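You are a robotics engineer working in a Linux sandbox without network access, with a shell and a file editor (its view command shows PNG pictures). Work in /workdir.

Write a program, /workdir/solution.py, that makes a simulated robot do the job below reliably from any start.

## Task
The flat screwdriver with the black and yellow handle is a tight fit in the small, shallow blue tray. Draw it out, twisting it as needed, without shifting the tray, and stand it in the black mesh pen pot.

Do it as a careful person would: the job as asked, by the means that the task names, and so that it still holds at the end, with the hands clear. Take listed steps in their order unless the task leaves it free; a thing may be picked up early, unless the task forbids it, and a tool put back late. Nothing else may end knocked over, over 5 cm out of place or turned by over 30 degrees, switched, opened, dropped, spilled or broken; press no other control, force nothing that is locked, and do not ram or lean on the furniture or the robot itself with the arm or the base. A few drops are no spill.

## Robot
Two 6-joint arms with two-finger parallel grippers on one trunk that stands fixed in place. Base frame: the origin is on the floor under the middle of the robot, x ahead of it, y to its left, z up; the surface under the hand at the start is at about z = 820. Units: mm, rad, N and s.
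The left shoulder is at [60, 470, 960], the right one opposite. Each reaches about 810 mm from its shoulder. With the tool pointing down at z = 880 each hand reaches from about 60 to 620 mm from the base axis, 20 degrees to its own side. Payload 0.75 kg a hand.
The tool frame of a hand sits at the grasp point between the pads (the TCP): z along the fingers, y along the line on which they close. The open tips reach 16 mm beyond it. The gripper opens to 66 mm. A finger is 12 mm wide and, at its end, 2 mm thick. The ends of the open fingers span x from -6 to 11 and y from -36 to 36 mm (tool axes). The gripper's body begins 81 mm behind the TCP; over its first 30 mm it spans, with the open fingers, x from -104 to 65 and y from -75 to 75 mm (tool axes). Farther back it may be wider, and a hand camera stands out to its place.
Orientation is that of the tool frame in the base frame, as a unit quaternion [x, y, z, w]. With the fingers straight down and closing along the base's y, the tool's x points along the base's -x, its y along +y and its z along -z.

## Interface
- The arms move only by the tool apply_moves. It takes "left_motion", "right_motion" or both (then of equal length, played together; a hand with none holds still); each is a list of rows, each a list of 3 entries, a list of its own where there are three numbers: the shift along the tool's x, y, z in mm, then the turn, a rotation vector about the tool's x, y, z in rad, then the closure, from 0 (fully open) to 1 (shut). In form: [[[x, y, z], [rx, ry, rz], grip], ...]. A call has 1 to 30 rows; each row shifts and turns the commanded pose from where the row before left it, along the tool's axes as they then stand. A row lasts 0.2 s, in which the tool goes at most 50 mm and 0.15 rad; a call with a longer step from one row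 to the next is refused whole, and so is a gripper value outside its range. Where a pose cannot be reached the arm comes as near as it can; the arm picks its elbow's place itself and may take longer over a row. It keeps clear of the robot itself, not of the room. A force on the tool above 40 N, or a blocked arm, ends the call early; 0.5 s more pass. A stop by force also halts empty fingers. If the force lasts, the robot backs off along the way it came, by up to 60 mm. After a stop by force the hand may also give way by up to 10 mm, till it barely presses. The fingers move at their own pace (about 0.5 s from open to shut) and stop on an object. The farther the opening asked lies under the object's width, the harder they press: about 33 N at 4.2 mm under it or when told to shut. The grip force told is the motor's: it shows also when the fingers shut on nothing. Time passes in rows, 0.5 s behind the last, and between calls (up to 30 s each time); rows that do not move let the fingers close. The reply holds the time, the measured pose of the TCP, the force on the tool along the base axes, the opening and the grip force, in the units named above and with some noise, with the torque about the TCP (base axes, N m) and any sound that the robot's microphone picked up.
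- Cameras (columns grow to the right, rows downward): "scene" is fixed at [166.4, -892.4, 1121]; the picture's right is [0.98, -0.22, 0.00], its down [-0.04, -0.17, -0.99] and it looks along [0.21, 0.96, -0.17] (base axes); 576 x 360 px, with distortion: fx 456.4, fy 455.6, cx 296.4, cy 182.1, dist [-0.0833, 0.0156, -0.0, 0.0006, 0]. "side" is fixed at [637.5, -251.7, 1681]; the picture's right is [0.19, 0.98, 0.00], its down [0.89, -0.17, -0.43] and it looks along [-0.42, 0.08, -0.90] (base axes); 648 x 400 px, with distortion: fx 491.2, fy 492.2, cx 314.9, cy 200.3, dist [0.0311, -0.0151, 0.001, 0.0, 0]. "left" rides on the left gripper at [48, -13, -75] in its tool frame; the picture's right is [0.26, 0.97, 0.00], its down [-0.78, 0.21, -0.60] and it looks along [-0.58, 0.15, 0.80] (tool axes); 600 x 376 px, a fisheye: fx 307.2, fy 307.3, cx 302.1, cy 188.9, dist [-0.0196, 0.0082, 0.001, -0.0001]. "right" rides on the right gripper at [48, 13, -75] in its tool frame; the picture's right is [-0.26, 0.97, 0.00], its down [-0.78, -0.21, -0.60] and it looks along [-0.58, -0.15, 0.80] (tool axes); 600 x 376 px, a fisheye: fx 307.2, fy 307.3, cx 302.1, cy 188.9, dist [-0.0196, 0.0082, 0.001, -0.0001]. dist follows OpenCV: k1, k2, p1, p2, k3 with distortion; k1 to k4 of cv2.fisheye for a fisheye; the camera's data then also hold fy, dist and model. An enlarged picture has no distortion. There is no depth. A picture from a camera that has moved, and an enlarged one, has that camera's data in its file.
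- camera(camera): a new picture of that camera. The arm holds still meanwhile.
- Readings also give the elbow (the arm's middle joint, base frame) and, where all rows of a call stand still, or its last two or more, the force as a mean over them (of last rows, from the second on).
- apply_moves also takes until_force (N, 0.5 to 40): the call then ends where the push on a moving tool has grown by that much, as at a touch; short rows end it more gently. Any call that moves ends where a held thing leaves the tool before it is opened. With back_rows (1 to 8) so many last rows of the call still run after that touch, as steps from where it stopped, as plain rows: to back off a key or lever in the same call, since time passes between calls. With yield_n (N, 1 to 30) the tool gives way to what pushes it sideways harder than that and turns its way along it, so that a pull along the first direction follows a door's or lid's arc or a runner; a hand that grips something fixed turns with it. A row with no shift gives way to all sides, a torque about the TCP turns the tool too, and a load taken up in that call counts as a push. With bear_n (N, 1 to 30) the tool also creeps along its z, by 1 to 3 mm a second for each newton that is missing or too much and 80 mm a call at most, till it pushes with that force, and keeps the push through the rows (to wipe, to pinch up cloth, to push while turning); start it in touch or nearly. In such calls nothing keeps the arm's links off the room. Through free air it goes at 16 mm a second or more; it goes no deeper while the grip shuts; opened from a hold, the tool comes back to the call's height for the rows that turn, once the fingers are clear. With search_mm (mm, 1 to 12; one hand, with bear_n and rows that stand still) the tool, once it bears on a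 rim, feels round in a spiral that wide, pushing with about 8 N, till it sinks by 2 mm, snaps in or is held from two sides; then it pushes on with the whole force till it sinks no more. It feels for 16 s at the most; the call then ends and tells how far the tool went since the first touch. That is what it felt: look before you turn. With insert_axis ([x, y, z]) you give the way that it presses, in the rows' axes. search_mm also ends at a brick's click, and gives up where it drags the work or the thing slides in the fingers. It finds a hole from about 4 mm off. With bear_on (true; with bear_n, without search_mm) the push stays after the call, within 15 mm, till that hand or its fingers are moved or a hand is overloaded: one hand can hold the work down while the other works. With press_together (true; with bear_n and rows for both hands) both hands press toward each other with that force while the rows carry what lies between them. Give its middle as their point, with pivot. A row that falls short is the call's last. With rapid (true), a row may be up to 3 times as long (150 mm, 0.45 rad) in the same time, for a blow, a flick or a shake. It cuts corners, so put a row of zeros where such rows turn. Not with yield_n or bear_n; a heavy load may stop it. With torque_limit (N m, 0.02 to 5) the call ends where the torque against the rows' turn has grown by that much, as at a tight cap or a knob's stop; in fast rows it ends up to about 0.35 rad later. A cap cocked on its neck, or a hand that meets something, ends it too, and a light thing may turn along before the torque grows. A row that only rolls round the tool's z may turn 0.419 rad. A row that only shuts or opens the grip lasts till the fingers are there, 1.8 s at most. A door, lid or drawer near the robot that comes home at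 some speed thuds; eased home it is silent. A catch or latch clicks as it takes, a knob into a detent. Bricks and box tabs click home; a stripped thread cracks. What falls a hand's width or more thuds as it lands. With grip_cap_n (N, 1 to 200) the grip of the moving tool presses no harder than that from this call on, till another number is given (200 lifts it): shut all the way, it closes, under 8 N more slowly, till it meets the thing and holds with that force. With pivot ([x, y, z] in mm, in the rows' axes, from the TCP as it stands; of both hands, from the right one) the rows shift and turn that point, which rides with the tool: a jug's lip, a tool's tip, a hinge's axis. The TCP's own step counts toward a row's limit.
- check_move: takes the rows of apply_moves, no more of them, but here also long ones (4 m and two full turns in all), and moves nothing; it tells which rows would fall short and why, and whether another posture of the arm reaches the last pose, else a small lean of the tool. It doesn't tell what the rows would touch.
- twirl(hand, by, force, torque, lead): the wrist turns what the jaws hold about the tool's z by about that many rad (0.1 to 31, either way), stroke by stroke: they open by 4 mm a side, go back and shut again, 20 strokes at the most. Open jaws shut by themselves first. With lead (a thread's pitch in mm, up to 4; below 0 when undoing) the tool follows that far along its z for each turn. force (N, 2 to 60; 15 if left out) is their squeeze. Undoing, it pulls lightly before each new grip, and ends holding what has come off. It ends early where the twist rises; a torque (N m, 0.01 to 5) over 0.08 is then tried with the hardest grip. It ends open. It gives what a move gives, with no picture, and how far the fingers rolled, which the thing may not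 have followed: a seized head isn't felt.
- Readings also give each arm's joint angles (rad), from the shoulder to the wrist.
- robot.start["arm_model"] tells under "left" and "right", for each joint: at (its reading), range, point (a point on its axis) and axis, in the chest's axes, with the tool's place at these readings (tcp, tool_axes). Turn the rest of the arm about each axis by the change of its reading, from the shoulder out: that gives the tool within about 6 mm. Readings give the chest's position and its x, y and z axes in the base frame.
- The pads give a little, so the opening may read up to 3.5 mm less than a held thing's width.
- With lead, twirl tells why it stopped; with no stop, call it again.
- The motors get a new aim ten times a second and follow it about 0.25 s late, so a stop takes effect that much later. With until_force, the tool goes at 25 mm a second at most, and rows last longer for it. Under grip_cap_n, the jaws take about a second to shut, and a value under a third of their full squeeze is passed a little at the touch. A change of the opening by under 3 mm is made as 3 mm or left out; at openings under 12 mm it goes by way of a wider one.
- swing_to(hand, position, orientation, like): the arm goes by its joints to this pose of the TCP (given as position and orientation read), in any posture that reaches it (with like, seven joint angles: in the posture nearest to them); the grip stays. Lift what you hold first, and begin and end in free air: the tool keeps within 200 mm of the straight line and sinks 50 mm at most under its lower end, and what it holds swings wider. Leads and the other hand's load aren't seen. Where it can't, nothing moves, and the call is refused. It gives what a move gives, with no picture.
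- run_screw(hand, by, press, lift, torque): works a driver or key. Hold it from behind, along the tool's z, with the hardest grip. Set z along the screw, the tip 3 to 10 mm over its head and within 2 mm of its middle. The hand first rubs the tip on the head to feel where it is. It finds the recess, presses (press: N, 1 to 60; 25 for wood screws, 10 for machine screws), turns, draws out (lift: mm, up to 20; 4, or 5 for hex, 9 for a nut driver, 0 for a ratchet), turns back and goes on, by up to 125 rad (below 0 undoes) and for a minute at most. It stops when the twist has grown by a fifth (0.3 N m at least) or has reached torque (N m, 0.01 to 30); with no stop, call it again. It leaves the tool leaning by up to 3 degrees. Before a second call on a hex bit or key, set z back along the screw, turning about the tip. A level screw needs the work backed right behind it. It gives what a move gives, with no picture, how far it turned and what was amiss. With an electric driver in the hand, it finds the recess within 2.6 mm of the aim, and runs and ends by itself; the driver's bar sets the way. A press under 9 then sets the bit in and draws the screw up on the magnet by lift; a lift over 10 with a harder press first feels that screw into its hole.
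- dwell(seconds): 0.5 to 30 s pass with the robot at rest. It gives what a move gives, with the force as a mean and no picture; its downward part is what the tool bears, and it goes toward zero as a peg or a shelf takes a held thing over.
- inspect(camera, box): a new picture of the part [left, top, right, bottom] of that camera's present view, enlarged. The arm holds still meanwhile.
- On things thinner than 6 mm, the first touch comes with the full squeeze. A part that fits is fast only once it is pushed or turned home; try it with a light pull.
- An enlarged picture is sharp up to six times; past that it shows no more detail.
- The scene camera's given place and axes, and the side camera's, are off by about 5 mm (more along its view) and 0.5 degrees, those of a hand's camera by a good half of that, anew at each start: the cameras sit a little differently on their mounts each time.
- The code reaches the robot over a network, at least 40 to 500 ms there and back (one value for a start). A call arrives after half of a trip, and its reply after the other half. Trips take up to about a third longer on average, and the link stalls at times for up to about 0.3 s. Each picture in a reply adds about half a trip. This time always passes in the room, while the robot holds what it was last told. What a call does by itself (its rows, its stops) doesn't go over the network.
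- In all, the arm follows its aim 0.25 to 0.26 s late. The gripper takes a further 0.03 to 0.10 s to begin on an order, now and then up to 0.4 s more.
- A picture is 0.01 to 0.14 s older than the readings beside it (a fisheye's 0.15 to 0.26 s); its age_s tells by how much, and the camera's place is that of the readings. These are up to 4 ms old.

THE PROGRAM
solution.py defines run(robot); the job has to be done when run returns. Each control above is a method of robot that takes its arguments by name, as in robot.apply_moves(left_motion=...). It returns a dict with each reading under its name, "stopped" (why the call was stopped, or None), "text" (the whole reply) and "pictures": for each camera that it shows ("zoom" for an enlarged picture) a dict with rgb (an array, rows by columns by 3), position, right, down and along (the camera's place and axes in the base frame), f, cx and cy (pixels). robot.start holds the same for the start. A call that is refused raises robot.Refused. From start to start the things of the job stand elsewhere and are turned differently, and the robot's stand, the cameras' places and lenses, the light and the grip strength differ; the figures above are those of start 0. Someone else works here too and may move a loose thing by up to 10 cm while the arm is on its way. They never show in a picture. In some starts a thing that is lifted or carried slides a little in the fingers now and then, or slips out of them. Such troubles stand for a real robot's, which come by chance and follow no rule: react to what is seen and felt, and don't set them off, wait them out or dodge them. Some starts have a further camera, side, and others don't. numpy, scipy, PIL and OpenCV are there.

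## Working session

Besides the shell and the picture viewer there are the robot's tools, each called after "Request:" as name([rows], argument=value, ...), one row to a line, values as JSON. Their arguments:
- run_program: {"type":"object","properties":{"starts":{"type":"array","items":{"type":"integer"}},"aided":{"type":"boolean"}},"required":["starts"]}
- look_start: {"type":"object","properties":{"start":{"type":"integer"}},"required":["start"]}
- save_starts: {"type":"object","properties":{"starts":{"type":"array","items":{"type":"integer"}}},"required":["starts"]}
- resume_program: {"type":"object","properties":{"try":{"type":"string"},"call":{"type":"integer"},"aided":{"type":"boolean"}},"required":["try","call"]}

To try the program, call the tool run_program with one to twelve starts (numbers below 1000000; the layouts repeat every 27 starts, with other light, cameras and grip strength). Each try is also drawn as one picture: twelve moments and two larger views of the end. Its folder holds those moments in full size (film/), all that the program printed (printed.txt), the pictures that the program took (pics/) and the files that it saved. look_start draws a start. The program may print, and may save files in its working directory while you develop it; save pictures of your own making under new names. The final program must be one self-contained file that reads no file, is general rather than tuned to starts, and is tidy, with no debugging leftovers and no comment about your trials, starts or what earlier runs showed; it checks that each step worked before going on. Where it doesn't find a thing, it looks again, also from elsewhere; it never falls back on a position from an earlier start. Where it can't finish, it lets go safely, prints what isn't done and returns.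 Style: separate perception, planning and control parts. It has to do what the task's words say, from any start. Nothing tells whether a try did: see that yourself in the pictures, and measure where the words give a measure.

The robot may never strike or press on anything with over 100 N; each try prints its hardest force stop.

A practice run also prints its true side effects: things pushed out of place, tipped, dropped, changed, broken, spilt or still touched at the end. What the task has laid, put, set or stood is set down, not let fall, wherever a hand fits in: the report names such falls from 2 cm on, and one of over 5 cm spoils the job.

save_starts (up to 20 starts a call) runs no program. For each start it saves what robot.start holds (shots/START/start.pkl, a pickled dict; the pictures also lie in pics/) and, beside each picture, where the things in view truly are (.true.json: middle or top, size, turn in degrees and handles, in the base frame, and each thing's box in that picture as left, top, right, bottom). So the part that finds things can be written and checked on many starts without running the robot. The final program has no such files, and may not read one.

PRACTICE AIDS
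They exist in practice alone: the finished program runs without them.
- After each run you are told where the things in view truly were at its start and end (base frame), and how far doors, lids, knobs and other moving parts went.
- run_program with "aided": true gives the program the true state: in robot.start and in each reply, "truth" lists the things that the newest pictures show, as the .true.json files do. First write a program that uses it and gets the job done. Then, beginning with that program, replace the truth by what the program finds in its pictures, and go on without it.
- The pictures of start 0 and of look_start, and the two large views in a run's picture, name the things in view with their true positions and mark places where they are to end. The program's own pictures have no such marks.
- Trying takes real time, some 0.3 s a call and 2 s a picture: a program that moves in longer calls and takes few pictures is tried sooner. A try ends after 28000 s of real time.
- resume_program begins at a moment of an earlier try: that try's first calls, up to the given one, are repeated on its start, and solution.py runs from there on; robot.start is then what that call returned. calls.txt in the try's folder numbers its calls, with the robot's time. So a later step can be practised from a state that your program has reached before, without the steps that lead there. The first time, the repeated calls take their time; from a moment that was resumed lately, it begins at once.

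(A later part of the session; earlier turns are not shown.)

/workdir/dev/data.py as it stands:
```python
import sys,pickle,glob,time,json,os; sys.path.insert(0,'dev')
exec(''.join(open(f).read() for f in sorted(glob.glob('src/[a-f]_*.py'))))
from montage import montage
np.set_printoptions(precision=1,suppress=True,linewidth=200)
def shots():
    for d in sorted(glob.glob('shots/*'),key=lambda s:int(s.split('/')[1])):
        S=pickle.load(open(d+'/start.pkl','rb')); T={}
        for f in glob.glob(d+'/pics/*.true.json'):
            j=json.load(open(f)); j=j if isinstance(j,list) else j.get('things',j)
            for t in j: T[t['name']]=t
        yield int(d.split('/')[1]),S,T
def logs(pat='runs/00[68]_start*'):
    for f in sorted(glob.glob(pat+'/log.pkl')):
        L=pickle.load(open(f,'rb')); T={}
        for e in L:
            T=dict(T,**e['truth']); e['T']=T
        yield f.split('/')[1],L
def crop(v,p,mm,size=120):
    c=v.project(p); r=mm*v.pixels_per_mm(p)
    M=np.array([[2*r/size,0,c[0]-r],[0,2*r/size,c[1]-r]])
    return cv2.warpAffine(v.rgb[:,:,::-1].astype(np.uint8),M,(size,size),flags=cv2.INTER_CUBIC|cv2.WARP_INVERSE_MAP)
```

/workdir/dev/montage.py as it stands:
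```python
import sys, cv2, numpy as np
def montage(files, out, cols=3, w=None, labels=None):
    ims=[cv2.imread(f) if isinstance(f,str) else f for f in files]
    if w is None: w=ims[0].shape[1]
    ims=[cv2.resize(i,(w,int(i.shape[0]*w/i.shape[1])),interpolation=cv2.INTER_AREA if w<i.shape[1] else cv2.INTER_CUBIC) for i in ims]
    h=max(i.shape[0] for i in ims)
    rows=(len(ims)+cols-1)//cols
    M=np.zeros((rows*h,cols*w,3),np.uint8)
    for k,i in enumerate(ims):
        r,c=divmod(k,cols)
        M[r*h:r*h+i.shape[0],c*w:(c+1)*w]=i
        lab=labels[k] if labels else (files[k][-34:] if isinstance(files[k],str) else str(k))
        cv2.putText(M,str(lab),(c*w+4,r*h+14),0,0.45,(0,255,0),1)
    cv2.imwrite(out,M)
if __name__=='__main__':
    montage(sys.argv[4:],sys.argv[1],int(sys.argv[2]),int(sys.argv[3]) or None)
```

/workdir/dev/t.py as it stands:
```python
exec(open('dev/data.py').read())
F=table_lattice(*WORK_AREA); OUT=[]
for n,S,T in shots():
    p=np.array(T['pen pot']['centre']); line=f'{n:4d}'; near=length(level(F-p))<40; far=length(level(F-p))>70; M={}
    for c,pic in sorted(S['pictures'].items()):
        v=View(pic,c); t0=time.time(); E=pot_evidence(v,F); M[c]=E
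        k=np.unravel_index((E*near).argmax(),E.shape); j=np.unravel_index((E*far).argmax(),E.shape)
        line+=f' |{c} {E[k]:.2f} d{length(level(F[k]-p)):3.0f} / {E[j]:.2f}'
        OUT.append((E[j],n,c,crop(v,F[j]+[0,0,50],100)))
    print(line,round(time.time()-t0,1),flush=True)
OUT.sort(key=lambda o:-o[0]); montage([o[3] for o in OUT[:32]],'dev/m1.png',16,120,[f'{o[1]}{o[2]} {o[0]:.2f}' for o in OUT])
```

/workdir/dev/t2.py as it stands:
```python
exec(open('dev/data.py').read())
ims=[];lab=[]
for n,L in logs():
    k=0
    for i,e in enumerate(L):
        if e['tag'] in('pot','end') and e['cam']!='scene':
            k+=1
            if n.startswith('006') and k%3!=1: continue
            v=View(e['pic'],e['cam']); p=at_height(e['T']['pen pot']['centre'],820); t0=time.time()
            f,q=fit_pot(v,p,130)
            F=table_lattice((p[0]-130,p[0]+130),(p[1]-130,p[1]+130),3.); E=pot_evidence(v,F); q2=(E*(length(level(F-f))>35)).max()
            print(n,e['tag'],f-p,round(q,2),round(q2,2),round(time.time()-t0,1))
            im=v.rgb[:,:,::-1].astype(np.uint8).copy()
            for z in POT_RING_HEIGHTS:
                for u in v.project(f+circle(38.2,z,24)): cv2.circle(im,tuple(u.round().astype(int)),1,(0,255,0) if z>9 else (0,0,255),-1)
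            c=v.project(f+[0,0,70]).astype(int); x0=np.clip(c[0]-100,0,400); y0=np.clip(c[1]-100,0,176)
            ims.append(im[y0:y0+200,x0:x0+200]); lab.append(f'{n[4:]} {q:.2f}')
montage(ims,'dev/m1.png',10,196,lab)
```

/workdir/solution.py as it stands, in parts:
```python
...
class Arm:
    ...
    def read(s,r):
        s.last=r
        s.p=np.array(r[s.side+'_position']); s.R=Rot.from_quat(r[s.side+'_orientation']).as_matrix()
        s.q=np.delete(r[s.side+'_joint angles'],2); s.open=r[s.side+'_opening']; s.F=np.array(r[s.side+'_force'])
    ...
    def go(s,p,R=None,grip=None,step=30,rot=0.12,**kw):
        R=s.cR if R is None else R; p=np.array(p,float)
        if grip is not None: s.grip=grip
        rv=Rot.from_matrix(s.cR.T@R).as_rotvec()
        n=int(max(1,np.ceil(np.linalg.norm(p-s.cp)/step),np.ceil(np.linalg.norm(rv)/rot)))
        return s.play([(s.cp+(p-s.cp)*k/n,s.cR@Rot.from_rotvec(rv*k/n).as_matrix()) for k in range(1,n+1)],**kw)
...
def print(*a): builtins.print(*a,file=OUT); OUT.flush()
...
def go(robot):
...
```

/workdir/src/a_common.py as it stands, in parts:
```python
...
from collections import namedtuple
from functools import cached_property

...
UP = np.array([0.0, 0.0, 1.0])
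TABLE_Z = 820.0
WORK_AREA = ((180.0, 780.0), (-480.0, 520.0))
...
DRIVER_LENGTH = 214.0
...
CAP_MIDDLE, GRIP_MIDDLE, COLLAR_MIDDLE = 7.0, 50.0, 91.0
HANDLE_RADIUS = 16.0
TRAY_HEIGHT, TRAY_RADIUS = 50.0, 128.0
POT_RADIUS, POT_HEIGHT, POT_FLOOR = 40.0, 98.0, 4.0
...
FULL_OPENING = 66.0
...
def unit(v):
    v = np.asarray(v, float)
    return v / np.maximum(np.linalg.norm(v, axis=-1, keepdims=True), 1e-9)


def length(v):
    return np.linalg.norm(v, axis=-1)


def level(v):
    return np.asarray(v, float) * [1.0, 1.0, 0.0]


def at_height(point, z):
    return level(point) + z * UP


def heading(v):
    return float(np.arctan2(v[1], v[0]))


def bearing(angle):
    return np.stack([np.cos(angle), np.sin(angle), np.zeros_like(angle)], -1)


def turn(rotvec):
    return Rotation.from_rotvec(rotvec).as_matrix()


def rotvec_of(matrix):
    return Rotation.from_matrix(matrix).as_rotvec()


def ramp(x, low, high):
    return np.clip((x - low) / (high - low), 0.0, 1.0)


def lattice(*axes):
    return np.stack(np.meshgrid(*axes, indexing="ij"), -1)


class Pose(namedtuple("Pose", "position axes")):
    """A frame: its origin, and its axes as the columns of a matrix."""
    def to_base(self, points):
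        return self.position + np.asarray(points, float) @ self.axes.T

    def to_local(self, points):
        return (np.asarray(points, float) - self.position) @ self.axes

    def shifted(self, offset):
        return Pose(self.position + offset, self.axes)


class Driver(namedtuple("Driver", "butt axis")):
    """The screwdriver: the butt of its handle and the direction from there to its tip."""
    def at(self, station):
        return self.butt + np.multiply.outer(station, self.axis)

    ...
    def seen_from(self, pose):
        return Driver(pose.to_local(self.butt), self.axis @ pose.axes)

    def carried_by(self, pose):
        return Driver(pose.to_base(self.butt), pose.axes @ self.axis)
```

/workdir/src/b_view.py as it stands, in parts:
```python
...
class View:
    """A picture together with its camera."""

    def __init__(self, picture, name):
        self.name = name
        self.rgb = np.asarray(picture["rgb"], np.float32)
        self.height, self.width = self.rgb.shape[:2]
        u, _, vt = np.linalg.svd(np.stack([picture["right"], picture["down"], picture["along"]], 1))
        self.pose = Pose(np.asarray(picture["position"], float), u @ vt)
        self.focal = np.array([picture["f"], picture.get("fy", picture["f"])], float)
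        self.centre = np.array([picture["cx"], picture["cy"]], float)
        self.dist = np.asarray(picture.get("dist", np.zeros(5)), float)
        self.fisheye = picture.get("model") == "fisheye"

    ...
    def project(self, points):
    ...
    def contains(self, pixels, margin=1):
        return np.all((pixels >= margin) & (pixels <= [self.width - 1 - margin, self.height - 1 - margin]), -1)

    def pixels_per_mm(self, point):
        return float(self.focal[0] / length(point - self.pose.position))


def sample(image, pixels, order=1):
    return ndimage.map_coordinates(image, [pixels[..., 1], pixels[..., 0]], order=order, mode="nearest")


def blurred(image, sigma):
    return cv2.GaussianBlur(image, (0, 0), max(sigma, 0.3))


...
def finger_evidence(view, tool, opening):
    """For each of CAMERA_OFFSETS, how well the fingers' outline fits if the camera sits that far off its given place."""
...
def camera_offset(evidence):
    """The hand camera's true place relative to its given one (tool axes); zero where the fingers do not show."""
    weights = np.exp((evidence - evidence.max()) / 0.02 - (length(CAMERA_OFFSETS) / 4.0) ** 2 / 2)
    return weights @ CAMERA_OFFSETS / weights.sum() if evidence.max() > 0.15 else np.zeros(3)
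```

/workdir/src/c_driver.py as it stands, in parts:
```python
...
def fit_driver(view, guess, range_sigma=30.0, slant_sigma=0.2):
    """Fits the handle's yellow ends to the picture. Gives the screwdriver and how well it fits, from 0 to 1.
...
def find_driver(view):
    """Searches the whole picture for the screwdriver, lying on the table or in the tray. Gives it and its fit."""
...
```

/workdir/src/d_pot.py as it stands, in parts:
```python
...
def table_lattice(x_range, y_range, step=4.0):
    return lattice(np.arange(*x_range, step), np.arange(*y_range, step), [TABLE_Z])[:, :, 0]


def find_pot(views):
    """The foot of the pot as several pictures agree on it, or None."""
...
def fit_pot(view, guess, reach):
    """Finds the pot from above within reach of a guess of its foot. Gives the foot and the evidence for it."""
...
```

```bash
cd /workdir && cat > src/e_table.py <<'E'
def find_tray(views):
    """The middle of the blue tray on the table, or None."""
    spots = table_lattice(*WORK_AREA, 10.0)
    votes = 0.0
    for view in views:
        pixels = view.project(spots + 0.8 * TRAY_HEIGHT * UP)
        votes = votes + ndimage.gaussian_filter(sample(view.blue, pixels) * view.contains(pixels), 6.0, mode="constant")
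    return spots.reshape(-1, 3)[votes.argmax()] if votes.max() > 0.3 else None


def tray_came_along(before, after):
    """Whether the tray keeps its place in a hand camera's pictures although the hand has risen between them."""
    first, second = before.blue > 0.5, after.blue > 0.5
    return first.mean() > 0.03 and (first & second).sum() > 0.88 * (first | second).sum()


def clutter_map(views):
    """A function that tells, from 0 to 1, how unlike bare table top the given points look from above."""
    layers = []
    for view in views:
        outlines = ramp(np.hypot(*np.gradient(blurred(view.shade, 1.2))), 0.04, 0.1)
        layers.append(np.maximum(view.vivid, blurred(outlines, 2.0)))

    def clutter(points):
        total, count = 0.0, 1e-6
        for view, layer in zip(views, layers):
            pixels = view.project(points)
            shown = view.contains(pixels) * ramp(unit(view.pose.position - points)[..., 2], 0.2, 0.7)
            total, count = total + shown * sample(layer, pixels), count + shown
        return total / count

    return clutter


def find_driver_in_pot(view, pot):
    """Looks for the screwdriver standing in the pot, leaning to any side. Gives it and its fit."""
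    guesses = []
    for side, lean in itertools.product(bearing(np.linspace(0.0, 2 * np.pi, 24, endpoint=False)), (0.25, 0.42, 0.6)):
        axis = -np.cos(lean) * UP - np.sin(lean) * side
        at_rim = pot + POT_HEIGHT * UP + (POT_RADIUS - 7.0) * side
        guesses.append(Driver(at_rim - (DRIVER_LENGTH - (POT_HEIGHT - POT_FLOOR) / np.cos(lean)) * axis, axis))
    yellow = blurred(view.yellow, 10.0 * view.pixels_per_mm(pot))
    ends = view.project([guess.at(np.array([CAP_MIDDLE, COLLAR_MIDDLE])) for guess in guesses])
    promise = np.sqrt(sample(yellow, ends) * view.contains(ends)).sum(1)
    fits = [fit_driver(view, guesses[k], 10.0, 0.1) for k in np.argsort(-promise)[:3]]
    return max([fit for fit in fits if stands_in(fit[0], pot)], key=lambda fit: fit[1], default=(None, 0.0))


def stands_in(driver, pot):
    if driver.axis[2] > -0.7:
        return False
    at_rim = driver.at((pot[2] + POT_HEIGHT - driver.butt[2]) / driver.axis[2])
    return length(level(at_rim - pot)) < POT_RADIUS + 25.0 and abs(driver.tip[2] - pot[2]) < 35.0


E
cat > src/f_plan.py <<'E'
# ---------------------------------------------------------------- planning

JOINT_LOW = np.array([-3.054, -1.815, 0.035, -3.054, -1.83, -3.054])
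JOINT_HIGH = np.array([3.054, 1.22, 3.106, 3.054, 2.199, 3.054])
UPPER_ARM, FOREARM, HAND = np.array([59.55, 0.0, 300.0]), 300.0, 199.8
COMFORTABLE = 0.1

GRASP_STATION, GRASP_RISE = 53.0, 4.0
GRASP_ANGLES = (0.35, 0.5, 0.2, 0.6, 0.0)
APPROACH = ((130.0, 70.0), (65.0, 38.0), (30.0, 12.0), (0.0, 0.0))
LIFT = 150.0

LEAN, TIP_OFFSET = 0.21, 3.0
TIP_HEIGHTS = (POT_HEIGHT + 70.0, POT_HEIGHT + 25.0, POT_HEIGHT - 30.0, 25.0)
WITHDRAWAL = 110.0

READY_RADIUS, READY_RISE = 230.0, 200.0
LOOKOUTS, PARKED = (0.72, 0.3, 1.1), 0.1
SAFE_Z = TABLE_Z + 140.0
HAND_CORNERS = lattice([-110.0, 65.0], [-75.0, 75.0], [-105.0]).reshape(-1, 3)


def about_y(angle):
    c, s = np.cos(angle), np.sin(angle)
    return np.array([[c, 0.0, s], [0.0, 1.0, 0.0], [-s, 0.0, c]])


def about_z(angle):
    c, s = np.cos(angle), np.sin(angle)
    return np.array([[c, -s, 0.0], [s, c, 0.0], [0.0, 0.0, 1.0]])


class Kinematics:
    """One arm's geometry. Its six joints are: swing, shoulder, elbow, forearm roll, wrist bend, tool roll."""

    def __init__(self, side, chest):
        self.inward = 1.0 if side == "right" else -1.0
        self.shoulder = np.asarray(chest, float) + [60.0, -470.0 * self.inward, 0.0]

    def pose(self, joints):
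        swing, shoulder, elbow, roll, bend, spin = joints
        upper = about_z(self.inward * swing) @ about_y(shoulder)
        fore = upper @ about_y(elbow)
        axes = fore @ about_z(self.inward * roll) @ about_y(bend) @ about_z(self.inward * spin)
        return Pose(self.shoulder + upper @ UPPER_ARM + FOREARM * fore[:, 2] + HAND * axes[:, 2], axes)

    def postures(self, pose):
        """The sets of joint angles, within their limits, that reach the pose."""
        wrist = pose.position - HAND * pose.axes[:, 2] - self.shoulder
        upper, crank = length(UPPER_ARM), np.arctan2(UPPER_ARM[0], UPPER_ARM[2])
        cosine = (wrist @ wrist - upper**2 - FOREARM**2) / (2 * upper * FOREARM)
        if abs(cosine) > 1.0:
            return []
        fold, swing = np.arccos(cosine), heading(wrist)
        shoulder = (np.arctan2(np.hypot(wrist[0], wrist[1]), wrist[2]) - crank
                    - np.arctan2(FOREARM * np.sin(fold), upper + FOREARM * cosine))
        rest = (about_z(swing) @ about_y(shoulder + fold + crank)).T @ pose.axes
        found = [np.array([self.inward * swing, shoulder, fold + crank,
                           self.inward * np.arctan2(flip * rest[1, 2], flip * rest[0, 2]),
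                           flip * np.arccos(np.clip(rest[2, 2], -1.0, 1.0)),
                           self.inward * np.arctan2(flip * rest[2, 1], -flip * rest[2, 0])]) for flip in (1.0, -1.0)]
        return [joints for joints in found if np.all((joints > JOINT_LOW) & (joints < JOINT_HIGH))]

    def track(self, poses, joints):
        """The postures that pass through the poses from the given one on, or None if there is no smooth way."""
        path = []
        for pose in poses:
            nearest = min(self.postures(pose), key=lambda other: np.abs(other - joints).max(), default=None)
            if nearest is None or np.abs(nearest - joints).max() > 1.2:
                return None
            path.append(joints := nearest)
        return path

    def best_track(self, poses):
        """The comfort of the best way through the poses (below zero if there is none), and its first posture."""
        paths = [self.track(poses, first) for first in self.postures(poses[0])]
        rated = [(min(map(comfort, path)), path[0]) for path in paths if path]
        return max(rated, key=lambda entry: min(entry[0], COMFORTABLE) + 0.01 * np.sign(entry[1][4]), default=(-1.0, None))

    def ready(self, swing):
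        """A drawn-in posture, high over the table, in which the hand camera overlooks it."""
        direction = self.inward * swing
        position = self.shoulder + READY_RADIUS * bearing(direction) + READY_RISE * UP
        return self.postures(Pose(position, about_z(direction) @ about_y(np.pi)))[0]


def comfort(joints):
    """How far (rad) a posture keeps from the joint limits, a stretched or folded elbow and a straight wrist."""
    return min((joints - JOINT_LOW).min(), (JOINT_HIGH - joints).min(),
               (joints[2] - 0.7) / 2, 2.7 - joints[2], abs(joints[4]) - 0.2)


def straight_path(start, end, step):
    swing = rotvec_of(end.axes @ start.axes.T)
    count = int(max(1.0, np.ceil(length(end.position - start.position) / step), np.ceil(length(swing) / 0.08)))
    return [Pose(start.position + share * (end.position - start.position), turn(share * swing) @ start.axes)
            for share in np.linspace(0.0, 1.0, count + 1)[1:]]


def transit_path(kinematics, start, end, held):
    """Postures from start to end, joint by joint, raised where the hand or what it holds would dip."""
    outline = np.vstack([HAND_CORNERS, [0.0, 0.0, 16.0]] + ([held.butt, held.tip] if held else []))
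    path = [start + share * (end - start) for share in np.linspace(0.0, 1.0, int(np.abs(end - start).max() / 0.08) + 2)]
    lowest = [kinematics.pose(joints).to_base(outline)[:, 2].min() for joints in path]
    floors = np.minimum(np.linspace(lowest[0], lowest[-1], len(path)), SAFE_Z)
    for k, (joints, dip) in enumerate(zip(path, floors - lowest)):
        raised = kinematics.track([kinematics.pose(joints).shifted(dip * UP)], joints) if dip > 1.0 else None
        if raised and np.abs(raised[0] - joints).max() < 0.4:
            path[k] = raised[0]
    return path[1:]


def nominal_hold(angle):
    """The screwdriver in the tool frame: between the pads, its tip pointing away from the hand camera."""
    axis = np.array([-np.cos(angle), 0.0, np.sin(angle)])
    return Driver(GRASP_RISE * np.array([np.sin(angle), 0.0, np.cos(angle)]) - GRASP_STATION * axis, axis)


def carrying_pose(held, driver, across):
    """The tool pose that puts the held screwdriver as given, with the pads closing along across."""
    def frame(axis, side):
        normal = unit(np.cross(axis, side))
        return np.stack([axis, np.cross(normal, axis), normal], 1)

    axes = frame(driver.axis, across) @ frame(held.axis, np.array([0.0, 1.0, 0.0])).T
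    return Pose(driver.butt - axes @ held.butt, axes)


def approach_poses(held, driver):
    """The tool poses that lead down to a lying screwdriver, the last of them round its handle."""
    pose = carrying_pose(held, driver, np.cross(UP, driver.axis))
    return [pose.shifted(rise * UP - back * unit(level(driver.axis))) for rise, back in APPROACH]


def standing_pose(held, pot, facing, tip_height):
    """The tool pose with the tip over the pot's middle and the handle leaning a little away from the hand,
    so that it comes to rest on the far rim when it is let go."""
    ahead = bearing(facing)
    axis = -np.cos(LEAN) * UP - np.sin(LEAN) * ahead
    tip = pot + TIP_OFFSET * ahead + tip_height * UP
    return carrying_pose(held, Driver(tip - DRIVER_LENGTH * axis, axis), np.cross(ahead, UP))


def withdrawn(pose):
    return pose.shifted(-WITHDRAWAL * pose.axes[:, 2])


Plan = namedtuple("Plan", "comfort posture choice")


def plan_grasp(kinematics, driver, angle):
    poses = approach_poses(nominal_hold(angle), driver)
    return Plan(*kinematics.best_track(poses + [poses[-1].shifted(LIFT * UP)]), angle)


def rate_standing(kinematics, held, pot, facing):
    poses = [standing_pose(held, pot, facing, height) for height in TIP_HEIGHTS + (0.0,)]
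    return Plan(*kinematics.best_track(poses + [withdrawn(poses[-1])]), facing)


def plan_standing(kinematics, held, pot, shunned=()):
    """Chooses the way the hand faces at the pot: from the robot's side of it, with the wrist well bent."""
    radial = heading(pot - kinematics.shoulder)
    facings = radial - kinematics.inward * np.arange(-0.3, 1.25, 0.1)
    plans = [rate_standing(kinematics, held, pot, facing) for facing in facings
             if all(abs(facing - other) > 0.25 for other in shunned)]
    return max(plans, key=lambda plan: min(plan.comfort, 0.3) - 0.03 * abs(plan.choice), default=Plan(-1.0, None, None))


def plan_pick(arms, driver, pot):
    """Chooses the hand and the grasp, if possible one that can also stand the screwdriver in the pot."""
    options = []
    for rank, angle in enumerate(GRASP_ANGLES):
        for arm in arms:
            plan = plan_grasp(arm.kinematics, driver, angle)
            if plan.comfort > -0.1:
                onward = sees_tip(nominal_hold(angle)) and (
                    plan_standing(arm.kinematics, nominal_hold(angle), pot).comfort > COMFORTABLE)
                merit = 10.0 * min(plan.comfort, COMFORTABLE) + 1.2 * onward - 0.2 * rank + 0.1 * plan.comfort
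                options.append((merit, arm, plan))
    return max(options, key=lambda option: option[0])[1:] if options else (None, None)


def sees_tip(held):
    """Whether the hand camera shows the tip, and the pot under it, with the screwdriver held so."""
    return 0.17 < held.axis[2] < 0.72 and 25.0 < -held.butt @ held.axis < 72.0


def plan_rest(giver, held, taker, pot, tray, clutter):
    """Chooses where to lay the screwdriver down: on bare table beside the tray, in reach of both hands."""
    footprint = np.concatenate([lattice(np.linspace(-20.0, 110.0, 7), np.linspace(-50.0, 50.0, 5)).reshape(-1, 2),
                                lattice(np.linspace(130.0, 240.0, 6), np.linspace(-25.0, 25.0, 3)).reshape(-1, 2)])
    places = lattice(np.arange(-180.0, -50.0, 20.0), np.arange(80.0, 440.0, 20.0), np.arange(-0.6, 0.61, 0.3))
    options = []
    for dx, dy, yaw in places.reshape(-1, 3):
        driver = Driver(tray + [dx, dy, HANDLE_RADIUS], bearing(yaw))
        points = driver.at(footprint[:, 0]) + np.outer(footprint[:, 1], np.cross(UP, driver.axis))
        room = min(length(level(points - pot)).min() - POT_RADIUS - 60.0,
                   length(level(driver.at(-70.0) - pot)) - POT_RADIUS - 100.0,
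                   length(np.maximum(np.abs(points - tray)[:, :2] - np.array(TRAY_SIZE) / 2, 0.0)).min() - 25.0)
        if room > 0.0:
            poses = approach_poses(held, driver)
            giving, posture = giver.best_track([poses[-1].shifted(LIFT * UP), poses[-1]])
            ease = min(giving, plan_grasp(taker, driver, GRASP_ANGLES[0]).comfort, 0.2)
            mess = clutter(points)
            if ease > -0.1:
                options.append((ease + min(room, 30.0) / 600.0 - mess.mean() - 0.3 * mess.max(), Plan(ease, posture, driver)))
    return max(options, key=lambda option: option[0])[1] if options else None


E
sed -i 's/^TRAY_HEIGHT, TRAY_RADIUS = .*/TRAY_SIZE, TRAY_HEIGHT = (200.0, 160.0), 50.0/' src/a_common.py
cat > src/g_control.py <<'E'
# ---------------------------------------------------------------- control

SLACK = np.radians([0.45, 1.6, 0.9, 0.7, 0.6, 0.6])
NEGLIGIBLE = np.radians([0.07, 0.12, 0.12, 0.2, 0.2, 0.3])
MOST_LEAD = np.radians(4.5)
APPROACH_OPENING = 53.0
GOOD_FIT, GOOD_POT = 0.62, 0.42


class Setback(Exception):
    """A step that did not work out, after which the job is taken up anew."""


class Arm:
    """Moves one arm. Its joints lag behind their command by friction and weight, so the command is kept
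    ahead by the lag last measured, and further by the slack of each joint that reverses."""

    def __init__(self, robot, side):
        self.robot, self.side = robot, side
        self.kinematics = Kinematics(side, robot.start["chest position"])
        self._read(robot.start)
        self._aim_here()
        self.closure = 0.0
        self.held = None
        self.finger_evidence = []
        self.study_fingers(View(robot.start["pictures"][side]))

    def _read(self, reply):
        self.pose = Pose(np.array(reply[f"{self.side}_position"], float),
                         Rotation.from_quat(reply[f"{self.side}_orientation"]).as_matrix())
        self.joints = np.delete(reply[f"{self.side}_joint angles"], 2)
        self.opening = reply[f"{self.side}_opening"]

    def _aim_here(self):
        self.aim, self.aim_joints, self.sense = self.pose, self.joints, np.zeros(6)

    def _send(self, rows):
        for first in range(0, len(rows), 30):
            try:
                reply = self.robot.apply_moves(**{f"{self.side}_motion": rows[first:first + 30]})
            except self.robot.Refused as refusal:
                self._aim_here()
                raise Setback(f"the {self.side} arm's move was refused: {refusal}") from refusal
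            self._read(reply)
            if reply["stopped"]:
                self._aim_here()
                raise Setback(f"the {self.side} arm was stopped: {reply['stopped']}")
        if length(self.pose.position - self.aim.position) > 70.0:
            self._aim_here()
            raise Setback(f"the {self.side} arm fell short of its aim")

    def _still_rows(self, count):
        return [[[0.0] * 3, [0.0] * 3, self.closure]] * count

    def follow(self, path):
        """Passes through the given postures."""
        lead = np.clip(self.aim_joints - self.joints, -MOST_LEAD, MOST_LEAD)
        rows, turned_at = [], self.joints
        for joints in path:
            moving = np.abs(joints - turned_at) > NEGLIGIBLE
            sense = np.where(moving, np.sign(joints - turned_at), self.sense)
            lead = lead + (sense - self.sense) * SLACK / 2
            self.sense, turned_at = sense, np.where(moving, joints, turned_at)
            self.aim_joints = np.clip(joints + lead, JOINT_LOW, JOINT_HIGH)
            for pose in straight_path(self.aim, self.kinematics.pose(self.aim_joints), 40.0, 0.14):
                rows.append([self.aim.to_local(pose.position).tolist(),
                             rotvec_of(self.aim.axes.T @ pose.axes).tolist(), self.closure])
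                self.aim = pose
        self._send(rows + self._still_rows(1))

    def travel(self, posture):
        """Goes to a posture through free air."""
        self.follow(transit_path(self.kinematics, self.joints, posture, self.held))

    def glide(self, pose, step=20.0):
        """Goes straight to a pose, by step mm a row."""
        path = self.kinematics.track(straight_path(self.pose, pose, step), self.joints)
        if path is None:
            raise Setback(f"the {self.side} arm cannot reach where it has to")
        self.follow(path)

    def settle(self, pose, tolerance, step=20.0):
        """Goes to a pose and works off what friction leaves, till it is within the tolerance (tool axes)."""
        for _ in range(5):
            self.glide(pose, step)
            if self.is_at(pose, tolerance):
                return

    def is_at(self, pose, tolerance):
        return (np.all(np.abs(pose.to_local(self.pose.position)) <= tolerance)
                and length(rotvec_of(pose.axes.T @ self.pose.axes)) < 0.03)

    def touch_down(self, pose):
        """Lowers the hand past a pose in short steps, till what it holds rests on something."""
        stalled = 0.0
        for _ in range(16):
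            height = self.pose.position[2]
            self.glide(Pose(at_height(pose.position, height - 4.0), pose.axes))
            stalled = stalled + 4.0 if height - self.pose.position[2] < 1.3 else 0.0
            above = self.pose.position[2] - pose.position[2]
            if stalled >= (8.0 if above < 12.0 else 16.0):
                return above < 22.0
            if above < -25.0:
                break
        return False

    def set_opening(self, opening):
        self.closure = 1.0 - opening / FULL_OPENING
        self._send(self._still_rows(4))

    def rise(self, z):
        """Goes straight up to the given height, as far as the arm reaches."""
        path = straight_path(self.pose, Pose(at_height(self.pose.position, z), self.pose.axes), 20.0)
        while z > self.pose.position[2] and path and not self.kinematics.track(path, self.joints):
            path.pop()
        if z > self.pose.position[2] and path:
            self.glide(path[-1])

    def retire(self, swing):
        """Draws the hand in where it is, then swings it round."""
        ready = self.kinematics.ready
        if np.abs(ready(self.joints[0]) - self.joints).max() > 0.1:
            self.travel(ready(self.joints[0]))
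        if abs(swing - self.joints[0]) > 0.05:
            self.travel(ready(swing))

    def study_fingers(self, view):
        self.finger_evidence.append(finger_evidence(view, self.pose, self.opening))

    def look(self, study=False):
        """A picture of the hand camera, whose place is corrected by where it has shown the fingers."""
        reply = self.robot.camera(camera=self.side)
        self._read(reply)
        view = View(reply["pictures"][self.side])
        if study:
            self.study_fingers(view)
        view.pose = view.pose.shifted(self.pose.axes @ camera_offset(np.mean(self.finger_evidence, 0)))
        return view

    def grips_handle(self):
        return self.closure > 0.9 and 18.0 < self.opening < 40.0

    def look_at_load(self):
        """A picture, from which the screwdriver's place between the fingers is brought up to date."""
        view = self.look()
        if not self.grips_handle():
            raise Setback("the screwdriver is not between the fingers")
        fits = []
        for droop, slide in itertools.product((0.0, 0.3, -0.3), (0.0, 18.0, -18.0)):
            swivel = about_y(droop)
            guess = Driver(swivel @ self.held.at(slide), swivel @ self.held.axis)
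            fits.append(fit_driver(view, guess.carried_by(self.pose), 15.0))
            if fits[-1][1] > GOOD_FIT + 0.1:
                break
        driver, fit = max(fits, key=lambda entry: entry[1])
        if fit < GOOD_FIT:
            raise Setback("the screwdriver does not lie in the hand as it should")
        self.held = driver.seen_from(self.pose)
        return view


E
python3 - <<'E'
import re
s=open('/workdir/src/f_plan.py').read()
s=s.replace("def straight_path(start, end, step):","def straight_path(start, end, step, turn_step=0.08):").replace("np.ceil(length(swing) / 0.08)","np.ceil(length(swing) / turn_step)")
open('/workdir/src/f_plan.py','w').write(s)
s=open('/workdir/src/b_view.py').read()
s=s.replace("def __init__(self, picture, name):\n        self.name = name\n","def __init__(self, picture):\n")
open('/workdir/src/b_view.py','w').write(s)
E
cat > src/h_job.py <<'E'
class Job:
    """The steps of the job. Each checks its outcome and raises Setback where it is not as it should be."""

    def __init__(self, robot):
        self.robot = robot
        self.arms = [Arm(robot, "right"), Arm(robot, "left")]
        self.fixed_cameras = [name for name in ("scene", "side") if name in robot.start["pictures"]]
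        self.driver = self.pot = self.tray = None
        self.shunned_facings = []
        self.stood = False

    @property
    def holder(self):
        return next((arm for arm in self.arms if arm.held), None)

    def other(self, arm):
        return self.arms[1 - self.arms.index(arm)]

    def next_step(self):
        """Does the step that is due. Tells whether the job is done."""
        arm = self.holder
        if arm is None and self.stood:
            self.stood = False
            return self.confirm()
        if arm is None:
            if self.driver is None:
                self.survey()
            self.pick()
            return False
        plan = plan_standing(arm.kinematics, arm.held, self.pot, self.shunned_facings)
        rival = plan_standing(self.other(arm).kinematics, nominal_hold(GRASP_ANGLES[0]), self.pot)
        if sees_tip(arm.held) and plan.comfort > max(min(rival.comfort, COMFORTABLE - 0.05), -0.1):
            self.stand(arm, plan)
        else:
            self.lay_down(arm, self.other(arm) if rival.comfort > plan.comfort else arm)
        return False

    def fixed_views(self):
        return [View(self.robot.camera(camera=name)["pictures"][name]) for name in self.fixed_cameras]

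    def hand_views(self, swing):
        """Pictures of the table from the hands that are free."""
        views = []
        for arm in self.arms:
            if not arm.held:
                arm.retire(swing)
                views.append(arm.look(study=len(arm.finger_evidence) < 2))
        return views

    def survey(self):
        """Finds the screwdriver, the pot and the tray, from further places as long as one is missing."""
        views, driver, pot = [], None, None
        for swing in LOOKOUTS:
            overhead = self.hand_views(swing)
            views = overhead + (views or self.fixed_views())
            if driver is None:
                found, fit = max(map(find_driver, overhead), key=lambda entry: entry[1])
                driver = found if fit > GOOD_FIT + 0.1 else self.follow_hint(views)
            pot = find_pot(views) if pot is None else pot
            if driver is not None and pot is not None:
                self.driver, self.pot = driver, pot
                self.note_tray(views)
                return
        raise Setback("the screwdriver was not found" if driver is None else "the pen pot was not found")

    def follow_hint(self, views):
        """Turns a hand camera to where any picture hints at the screwdriver, and finds it from there."""
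        hint, fit = max(map(find_driver, views), key=lambda entry: entry[1])
        if fit < 0.3:
            return None
        for arm in sorted(self.arms, key=lambda arm: length(hint.middle - arm.kinematics.shoulder)):
            swing = arm.kinematics.inward * heading(hint.middle - arm.kinematics.shoulder)
            arm.retire(np.clip(swing, PARKED, max(LOOKOUTS)))
            driver, fit = find_driver(arm.look())
            if fit > GOOD_FIT:
                return driver
        return None

    def note_tray(self, views):
        tray = find_tray(views)
        if tray is not None or self.tray is None:
            self.tray = at_height(self.driver.middle, TABLE_Z) if tray is None else tray

    def pick(self):
        driver, self.driver = self.driver, None
        arm, plan = plan_pick(self.arms, driver, self.pot)
        if arm is None:
            raise Setback("the screwdriver lies out of reach")
        self.other(arm).retire(PARKED)
        arm.set_opening(APPROACH_OPENING)
        arm.travel(plan.posture)
        hold = nominal_hold(plan.choice)
        self.approach(arm, hold, driver)
        arm.set_opening(0.0)
        arm.held = hold
        try:
            before = arm.look_at_load()
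        except Setback:
            self.let_go(arm)
            raise
        self.draw_out(arm, before)

    def approach(self, arm, hold, driver):
        """Steps down to the handle, with a look at each step, till it lies midway between the open fingers."""
        stage, last = 0, len(APPROACH) - 1
        for look in range(16):
            view = arm.look(study=look == 0)
            seen, fit = fit_driver(view, driver, 15.0, 0.08)
            if fit < GOOD_FIT:
                seen, fit = find_driver(view)
                if fit < GOOD_FIT:
                    raise Setback("the screwdriver is not where it was")
                seen, _ = fit_driver(view, seen, 15.0, 0.08)
            moved = length(seen.middle - driver.middle) > 12.0 or seen.axis @ driver.axis < np.cos(0.15)
            driver = seen
            poses = approach_poses(hold, driver)
            if moved and stage > 0:
                arm.rise(poses[0].position[2])
                stage = 0
            elif stage == last and arm.is_at(poses[last], np.array([4.0, 1.0, 3.0]) * (1.0 + look / 10.0)):
                return
            elif stage == last or arm.is_at(poses[stage], (30.0, 10.0, 6.0)[stage]):
                stage = min(stage + 1, last)
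            arm.settle(poses[stage], [3.0, 0.7, 2.0] if stage == last else [4.0, 2.5, 4.0], (25.0, 20.0, 12.0, 8.0)[stage])
        raise Setback("the fingers could not be centred on the handle")

    def draw_out(self, arm, before):
        """Lifts the screwdriver slowly, and with a twist about its axis if the tray comes along."""
        grasp = arm.pose
        driver = arm.held.carried_by(grasp)
        for twist in (0.0, 0.2, -0.2):
            if twist:
                arm.glide(grasp, 4.0)
                arm.glide(Pose(grasp.position + 4.0 * UP, turn(twist * driver.axis) @ grasp.axes), 2.0)
            arm.settle(Pose(grasp.position + 30.0 * UP, arm.pose.axes), 8.0, 5.0)
            if not tray_came_along(before, arm.look_at_load()):
                arm.rise(grasp.position[2] + LIFT)
                arm.look_at_load()
                return
        arm.glide(grasp, 4.0)
        self.let_go(arm)
        raise Setback("the screwdriver does not come free of the tray")

    def lay_down(self, arm, taker):
        """Lays the screwdriver on the table, where the taker can grasp it well."""
        views = self.hand_views(LOOKOUTS[0]) + self.fixed_views()
        self.other(arm).retire(PARKED)
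        pot = find_pot(views)
        self.pot = self.pot if pot is None else pot
        self.note_tray(views)
        plan = plan_rest(arm.kinematics, arm.held, taker.kinematics, self.pot, self.tray, clutter_map(views))
        if plan is None:
            raise Setback("there is no free place to lay the screwdriver down")
        arm.travel(plan.posture)
        for rise in (60.0, 20.0):
            with suppress(Setback):
                arm.look_at_load()
            arm.settle(approach_poses(arm.held, plan.choice)[-1].shifted(rise * UP), 6.0)
        if not arm.touch_down(approach_poses(arm.held, plan.choice)[-1]):
            raise Setback("the screwdriver did not come to rest on the table")
        self.let_go(arm)
        self.driver, self.shunned_facings = plan.choice, []

    def let_go(self, arm):
        """Opens the fingers round the lying screwdriver and leaves it upward."""
        arm.held = None
        arm.set_opening(APPROACH_OPENING)
        arm.rise(TABLE_Z + 200.0)

    def stand(self, arm, plan):
        """Lowers the tip into the pot, with a look at each step, sets it on the floor and lets go."""
        facing = plan.choice
        self.other(arm).retire(PARKED)
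        arm.travel(plan.posture)
        if not self.enter_pot(arm, facing):
            return
        if not arm.touch_down(standing_pose(arm.held, self.pot, facing, POT_FLOOR)):
            raise Setback("the tip did not reach the floor of the pot")
        arm.held, self.stood = None, True
        arm.set_opening(FULL_OPENING)
        arm.glide(withdrawn(arm.pose), 10.0)

    def enter_pot(self, arm, facing):
        """Tells whether the tip has got deep into the pot; if not, the pot has to be approached anew."""
        stage = 0
        for _ in range(14):
            inside = TIP_HEIGHTS[stage] < POT_HEIGHT
            view = arm.look_at_load()
            foot, evidence = fit_pot(view, at_height(self.pot, TABLE_Z), 20.0 if inside else 130.0)
            if evidence > GOOD_POT:
                self.pot = at_height(foot, TABLE_Z)
            elif not inside:
                return self.seek_pot(arm, facing)
            if not inside and rate_standing(arm.kinematics, arm.held, self.pot, facing).comfort < -0.1:
                arm.rise(standing_pose(arm.held, self.pot, facing, TIP_HEIGHTS[0]).position[2])
                return False
            aim = standing_pose(arm.held, self.pot, facing, TIP_HEIGHTS[stage])
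            miss = length(level(arm.pose.to_base(arm.held.tip) - aim.to_base(arm.held.tip)))
            if miss < (25.0, 7.0, 9.0, 6.0)[stage]:
                stage += 1
                if stage == len(TIP_HEIGHTS):
                    return True
            arm.settle(standing_pose(arm.held, self.pot, facing, TIP_HEIGHTS[stage]), 3.5, 12.0)
        raise Setback("the tip could not be centred in the pot")

    def seek_pot(self, arm, facing):
        """Looks for the pot with the other cameras, and from another side if they show it unmoved."""
        arm.rise(standing_pose(arm.held, self.pot, facing, TIP_HEIGHTS[0]).position[2])
        arm.retire(LOOKOUTS[1])
        views = self.fixed_views()
        for swing in LOOKOUTS:
            views += self.hand_views(swing)
            pot = find_pot(views)
            if pot is not None:
                self.shunned_facings = self.shunned_facings + [facing] if length(pot - self.pot) < 25.0 else []
                self.pot = pot
                return False
        raise Setback("the pen pot was not found")

    def confirm(self):
        """Takes the hands away and looks whether the screwdriver stands in the pot by itself."""
        for arm in self.arms:
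            arm.rise(TABLE_Z + 290.0)
        for swing in LOOKOUTS:
            for view in self.hand_views(swing) + self.fixed_views():
                if find_driver_in_pot(view, self.pot)[1] > 0.45:
                    return True
        raise Setback("the screwdriver was not seen standing in the pot")

    def recover(self):
        """Brings the hands up into free air after a setback, and notes if the screwdriver has been lost."""
        for arm in self.arms:
            with suppress(Setback):
                if arm.held:
                    arm.set_opening(0.0)
                    arm.held = arm.held if arm.grips_handle() else None
                hanging = arm.held and arm.held.carried_by(arm.pose).axis[2] < -0.5
                arm.rise(TABLE_Z + (320.0 if hanging else 200.0))

    def give_up(self):
        """Lays down what is still held and takes the hands away."""
        with suppress(Setback):
            if self.holder:
                self.lay_down(self.holder, self.holder)
        for arm in self.arms:
            with suppress(Setback):
                if not arm.held:
                    arm.retire(PARKED)


def run(robot):
    job = Job(robot)
    trouble = "too many steps were needed"
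    for _ in range(MOST_STEPS):
        try:
            if job.next_step():
                print("Done: the screwdriver stands in the pen pot.")
                return
        except Setback as setback:
            trouble = setback
            print(f"Trying again: {setback}.")
            job.recover()
    job.give_up()
    print(f"Not done: the screwdriver does not stand in the pen pot; {trouble}.")
E
sed -i 's/^from functools import/from contextlib import suppress\nfrom functools import/' src/a_common.py
sed -i 's/^GOOD_FIT, GOOD_POT = .*/&\nMOST_STEPS = 16/' src/g_control.py
cat > dev/trace.py <<'E'


# ---- development tracing
import pickle as _pk, time as _tm
np.set_printoptions(precision=1, suppress=True, linewidth=220)
_OUT = open("trace.txt", "w"); _LOG = []
def _p(*a): print(*a, file=_OUT, flush=True)
def _wrap(owner, name, show):
    space = owner if isinstance(owner, dict) else None
    f = space[name] if space is not None else getattr(owner, name)
    def g(*a, **k):
        r = f(*a, **k); show(a, r); return r
    if space is not None: space[name] = g
    else: setattr(owner, name, g)
def _enter(name):
    f = getattr(Job, name)
    def g(*a, **k):
        _p("==", name, [x.side if isinstance(x, Arm) else (round(x.comfort, 2), x.choice) if isinstance(x, Plan) else "" for x in a[1:]])
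        try: return f(*a, **k)
        except Setback as s: _p("!!", name, s); raise
    setattr(Job, name, g)
for _n in "survey follow_hint pick draw_out lay_down let_go stand seek_pot confirm recover give_up".split(): _enter(_n)
_D = lambda d: None if d is None else (d.middle, np.degrees([heading(d.axis), np.arcsin(d.axis[2])]))
_wrap(Arm, "glide", lambda a, r: _p("  glide", a[0].side[0], a[1].position, "err", a[0].pose.position - a[1].position, "tool", a[1].to_local(a[0].pose.position), "rot", np.degrees(rotvec_of(a[1].axes.T @ a[0].pose.axes)), "lag", a[0].pose.position - a[0].aim.position))
_wrap(Arm, "travel", lambda a, r: _p("  travel", a[0].side[0], a[0].pose.position, np.degrees(a[0].joints), "dq", np.degrees(a[0].joints - a[1])))
_wrap(Arm, "touch_down", lambda a, r: _p("  touch", r, a[0].pose.position - a[1].position))
_wrap(Arm, "look_at_load", lambda a, r: _p("  held s %.1f" % -(a[0].held.butt @ a[0].held.axis), a[0].held.at(-a[0].held.butt @ a[0].held.axis), np.degrees(np.arcsin(a[0].held.axis[1:])), "open", a[0].opening))
_wrap(Arm, "look", lambda a, r: _LOG.append(dict(cam=a[0].side, rgb=r.rgb.astype(np.uint8), pose=tuple(r.pose), tool=tuple(a[0].pose), open=a[0].opening)) or _p("  look", len(_LOG) - 1, a[0].side[0], camera_offset(np.mean(a[0].finger_evidence, 0))))
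_G = globals()
_wrap(_G, "find_driver", lambda a, r: _p("  find_driver", _D(r[0]), round(r[1], 2)))
_wrap(_G, "find_driver_in_pot", lambda a, r: _p("  in_pot", _D(r[0]), round(r[1], 2)))
_wrap(_G, "fit_driver", lambda a, r: a[2:3] == (15.0,) and _p("  fit", _D(r[0]), round(r[1], 2)))
_wrap(_G, "fit_pot", lambda a, r: _p("  fit_pot", r[0], round(r[1], 2)))
_wrap(_G, "find_pot", lambda a, r: _p("  find_pot", r))
_wrap(_G, "find_tray", lambda a, r: _p("  find_tray", r))
_wrap(_G, "tray_came_along", lambda a, r: _p("  along", r, round(float(((a[0].blue > .5) & (a[1].blue > .5)).sum() / max(1, ((a[0].blue > .5) | (a[1].blue > .5)).sum())), 2)))
E
cat > dev/build.sh <<'E'
#!/bin/sh
cd /workdir; cat src/[a-h]_*.py > solution.py
[ "$1" = final ] || cat dev/trace.py >> solution.py
python3 -c "import solution" && rm -rf trace.txt __pycache__; wc -l solution.py
E
chmod +x dev/build.sh; dev/build.sh
sed -i 's/View(\([^,]*\),[^)]*)/View(\1)/' dev/t.py dev/t2.py
cat > dev/t3.py <<'E'
exec(open('dev/data.py').read())
class A: pass
for n,S,T in shots():
    if n>=27 and n!=101: continue
    arms=[]
    for s in('right','left'): a=A(); a.side=s; a.kinematics=Kinematics(s,S['chest position']); arms.append(a)
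    t=T['flat screwdriver']; y=np.radians(t['yaw']); ax=unit([np.cos(y),np.sin(y),-.08]); d=Driver(np.array(t['centre'])-54*bearing(y)-53*ax,ax); pot=at_height(T['pen pot']['centre'],820)
    t0=time.time(); arm,plan=plan_pick(arms,d,pot); h=nominal_hold(plan.choice)
    st=[plan_standing(a.kinematics,h,pot) for a in arms]; V=[View(p) for p in S['pictures'].values()]; tray=find_tray(V)
    line=f"{n} pot{pot[:2]} found{(find_pot(V)-pot)[:2]} tray{(tray-T['parts tray']['centre'])[:2]} {arm.side} a{plan.choice} c{plan.comfort:.2f} | "+' '.join(f"{p.comfort:.2f}@{np.degrees(p.choice):.0f}" for p in st)
    if st[0].comfort<COMFORTABLE:
        r=plan_rest(arms[0].kinematics,h,arms[1].kinematics,pot,tray,clutter_map(V)); line+=f" rest {r.comfort:.2f} {(r.choice.butt-tray)[:2]} {np.degrees(heading(r.choice.axis)):.0f} L{np.degrees(st[1].posture).round()}"
    else: line+=f" R{np.degrees(st[0].posture).round()}"
    print(line,round(time.time()-t0,1),flush=True)
E
python3 dev/t3.py
```

```text
1157 solution.py
0 pot[380. -60.] found[-3.9  3. ] tray[-20. -10.] right a0.35 c0.50 | 0.30@12 0.11@-47 R[  64.   13.   75.  -50.   60. -115.] 3.7
1 pot[341.  37.] found[-15.8   1.6] tray[ 0. 10.] right a0.35 c0.50 | 0.21@38 0.31@-17 R[  68.   20.   64.  -35.   47. -138.] 3.3Traceback (most recent call last):
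  File "/workdir/dev/t3.py", line 12, in <module>
    r=plan_rest(arms[0].kinematics,h,arms[1].kinematics,pot,tray,clutter_map(V)); line+=f" rest {r.comfort:.2f} {(r.choice.butt-tray)[:2]} {np.degrees(heading(r.choice.axis)):.0f} L{np.degrees(st[1].posture).round()}"
                                                                                                 ^^^^^^^^^
AttributeError: 'NoneType' object has no attribute 'comfort'
```

```bash
cd /workdir && wc -l src/* && python3 - <<'E'
s=open('src/f_plan.py').read()
s=s.replace('''    def ready(self, swing):''','''    def raised(self, pose, rise):
        """The pose that much higher, and drawn toward the shoulder where that would stretch the arm."""
        wrist = pose.position - HAND * pose.axes[:, 2] - self.shoulder
        span = np.sqrt(max(max(length(wrist), EASY_REACH) ** 2 - (wrist[2] + rise) ** 2, 0.0))
        return pose.shifted(rise * UP - max(length(level(wrist)) - span, 0.0) * unit(level(wrist)))

    def ready(self, swing):''')
s=s.replace("COMFORTABLE = 0.1","EASY_REACH, COMFORTABLE = 560.0, 0.1")
s=s.replace("poses + [poses[-1].shifted(LIFT * UP)]","poses + [kinematics.raised(poses[-1], LIFT)]")
s=s.replace('''            poses = approach_poses(held, driver)
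            giving, posture = giver.best_track([poses[-1].shifted(LIFT * UP), poses[-1]])''','''            pose = approach_poses(held, driver)[-1]
            giving, posture = giver.best_track([giver.raised(pose, LIFT), pose])''')
open('src/f_plan.py','w').write(s)
s=open('src/g_control.py').read()
a=s.index('    def glide'); b=s.index('    def settle')
s=s[:a]+'''    def trace(self, poses):
        path = self.kinematics.track(poses, self.joints)
        if path is None:
            raise Setback(f"the {self.side} arm cannot reach where it has to")
        self.follow(path)

    def glide(self, pose, step=20.0):
        """Goes straight to a pose, by step mm a row."""
        self.trace(straight_path(self.pose, pose, step))

'''+s[b:]
a=s.index('    def rise'); b=s.index('    def retire')
s=s[:a]+'''    def rise(self, z):
        """Goes up to the given height."""
        gap = z - self.pose.position[2]
        if gap > 5.0:
            self.trace([self.kinematics.raised(self.pose, rise) for rise in np.linspace(0.0, gap, int(gap / 15.0) + 2)[1:]])

'''+s[b:]
open('src/g_control.py','w').write(s)
s=open('src/h_job.py').read()
s=s.replace("arm.settle(approach_poses(arm.held, plan.choice)[-1].shifted(rise * UP), 6.0)","arm.settle(arm.kinematics.raised(approach_poses(arm.held, plan.choice)[-1], rise), 6.0)")
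open('src/h_job.py','w').write(s)
E
python3 dev/t3.py
```

```text
  112 src/a_common.py
  120 src/b_view.py
  121 src/c_driver.py
   77 src/d_pot.py
   55 src/e_table.py
  210 src/f_plan.py
  162 src/g_control.py
  264 src/h_job.py
 1121 total
0 pot[380. -60.] found[-3.9  3. ] tray[-20. -10.] right a0.35 c0.50 | 0.30@12 0.11@-47 R[  64.   13.   75.  -50.   60. -115.] 3.3
1 pot[341.  37.] found[-15.8   1.6] tray[ 0. 10.] right a0.35 c0.50 | 0.21@38 0.31@-17 R[  68.   20.   64.  -35.   47. -138.] 3.4
2 pot[562. 270.] found[0.7 7.6] tray[-40.  40.] right a0.35 c0.14 | -1.00@-1 0.30@7 rest -0.01 [-180.  140.] 17 L[  31.   13.   74.  -43.   50. -127.] 4.3
4 pot[362. 143.] found[-9.1  5. ] tray[20.  0.] right a0.35 c0.41 | -1.00@1 0.44@-1 rest 0.13 [-180.  200.] 0 L[  63.    1.   90.  -55.   65. -105.] 4.1
5 pot[419. 321.] found[-0.8 -4.3] tray[-20.  20.] right a0.35 c0.27 | -1.00@3 0.34@6 rest 0.14 [-180.  140.] 34 L[  36.  -16.  108.  -49.   50. -118.] 4.0
6 pot[362. 141.] found[-2.  -3.2] tray[20.  0.] right a0.35 c0.41 | -1.00@1 0.44@-2 rest 0.13 [-180.  200.] 0 L[  63.    1.   90.  -55.   65. -105.] 4.1Traceback (most recent call last):
  File "/workdir/dev/t3.py", line 12, in <module>
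    r=plan_rest(arms[0].kinematics,h,arms[1].kinematics,pot,tray,clutter_map(V)); line+=f" rest {r.comfort:.2f} {(r.choice.butt-tray)[:2]} {np.degrees(heading(r.choice.axis)):.0f} L{np.degrees(st[1].posture).round()}"
                                                                                                 ^^^^^^^^^
AttributeError: 'NoneType' object has no attribute 'comfort'
```

```bash
cd /workdir && cat > dev/t4.py <<'E'
exec(open('dev/data.py').read())
G=table_lattice((100,700),(-350,450),4.); ims=[];lab=[]
for n,L in logs('runs/008_start*'):
    if n[9:] not in('2','7','16','21'): continue
    V=[View(e['pic']) for e in L if e['tag']=='survey']; T=L[3]['T']
    for v in V:
        px=v.project(G); im=np.stack([sample(v.rgb[...,c],px)*v.contains(px) for c in(2,1,0)],-1); ims.append((255*(im/255)**.7).astype(np.uint8)[::-1,::-1].copy())
    c=clutter_map(V)(G+[0,0,16]); ims.append(cv2.cvtColor((c*255).astype(np.uint8)[::-1,::-1].copy(),cv2.COLOR_GRAY2BGR)); lab+=[n]*5
montage(ims,'dev/m1.png',5,380,lab)
E
python3 dev/t4.py
```

```text
(no output)
```

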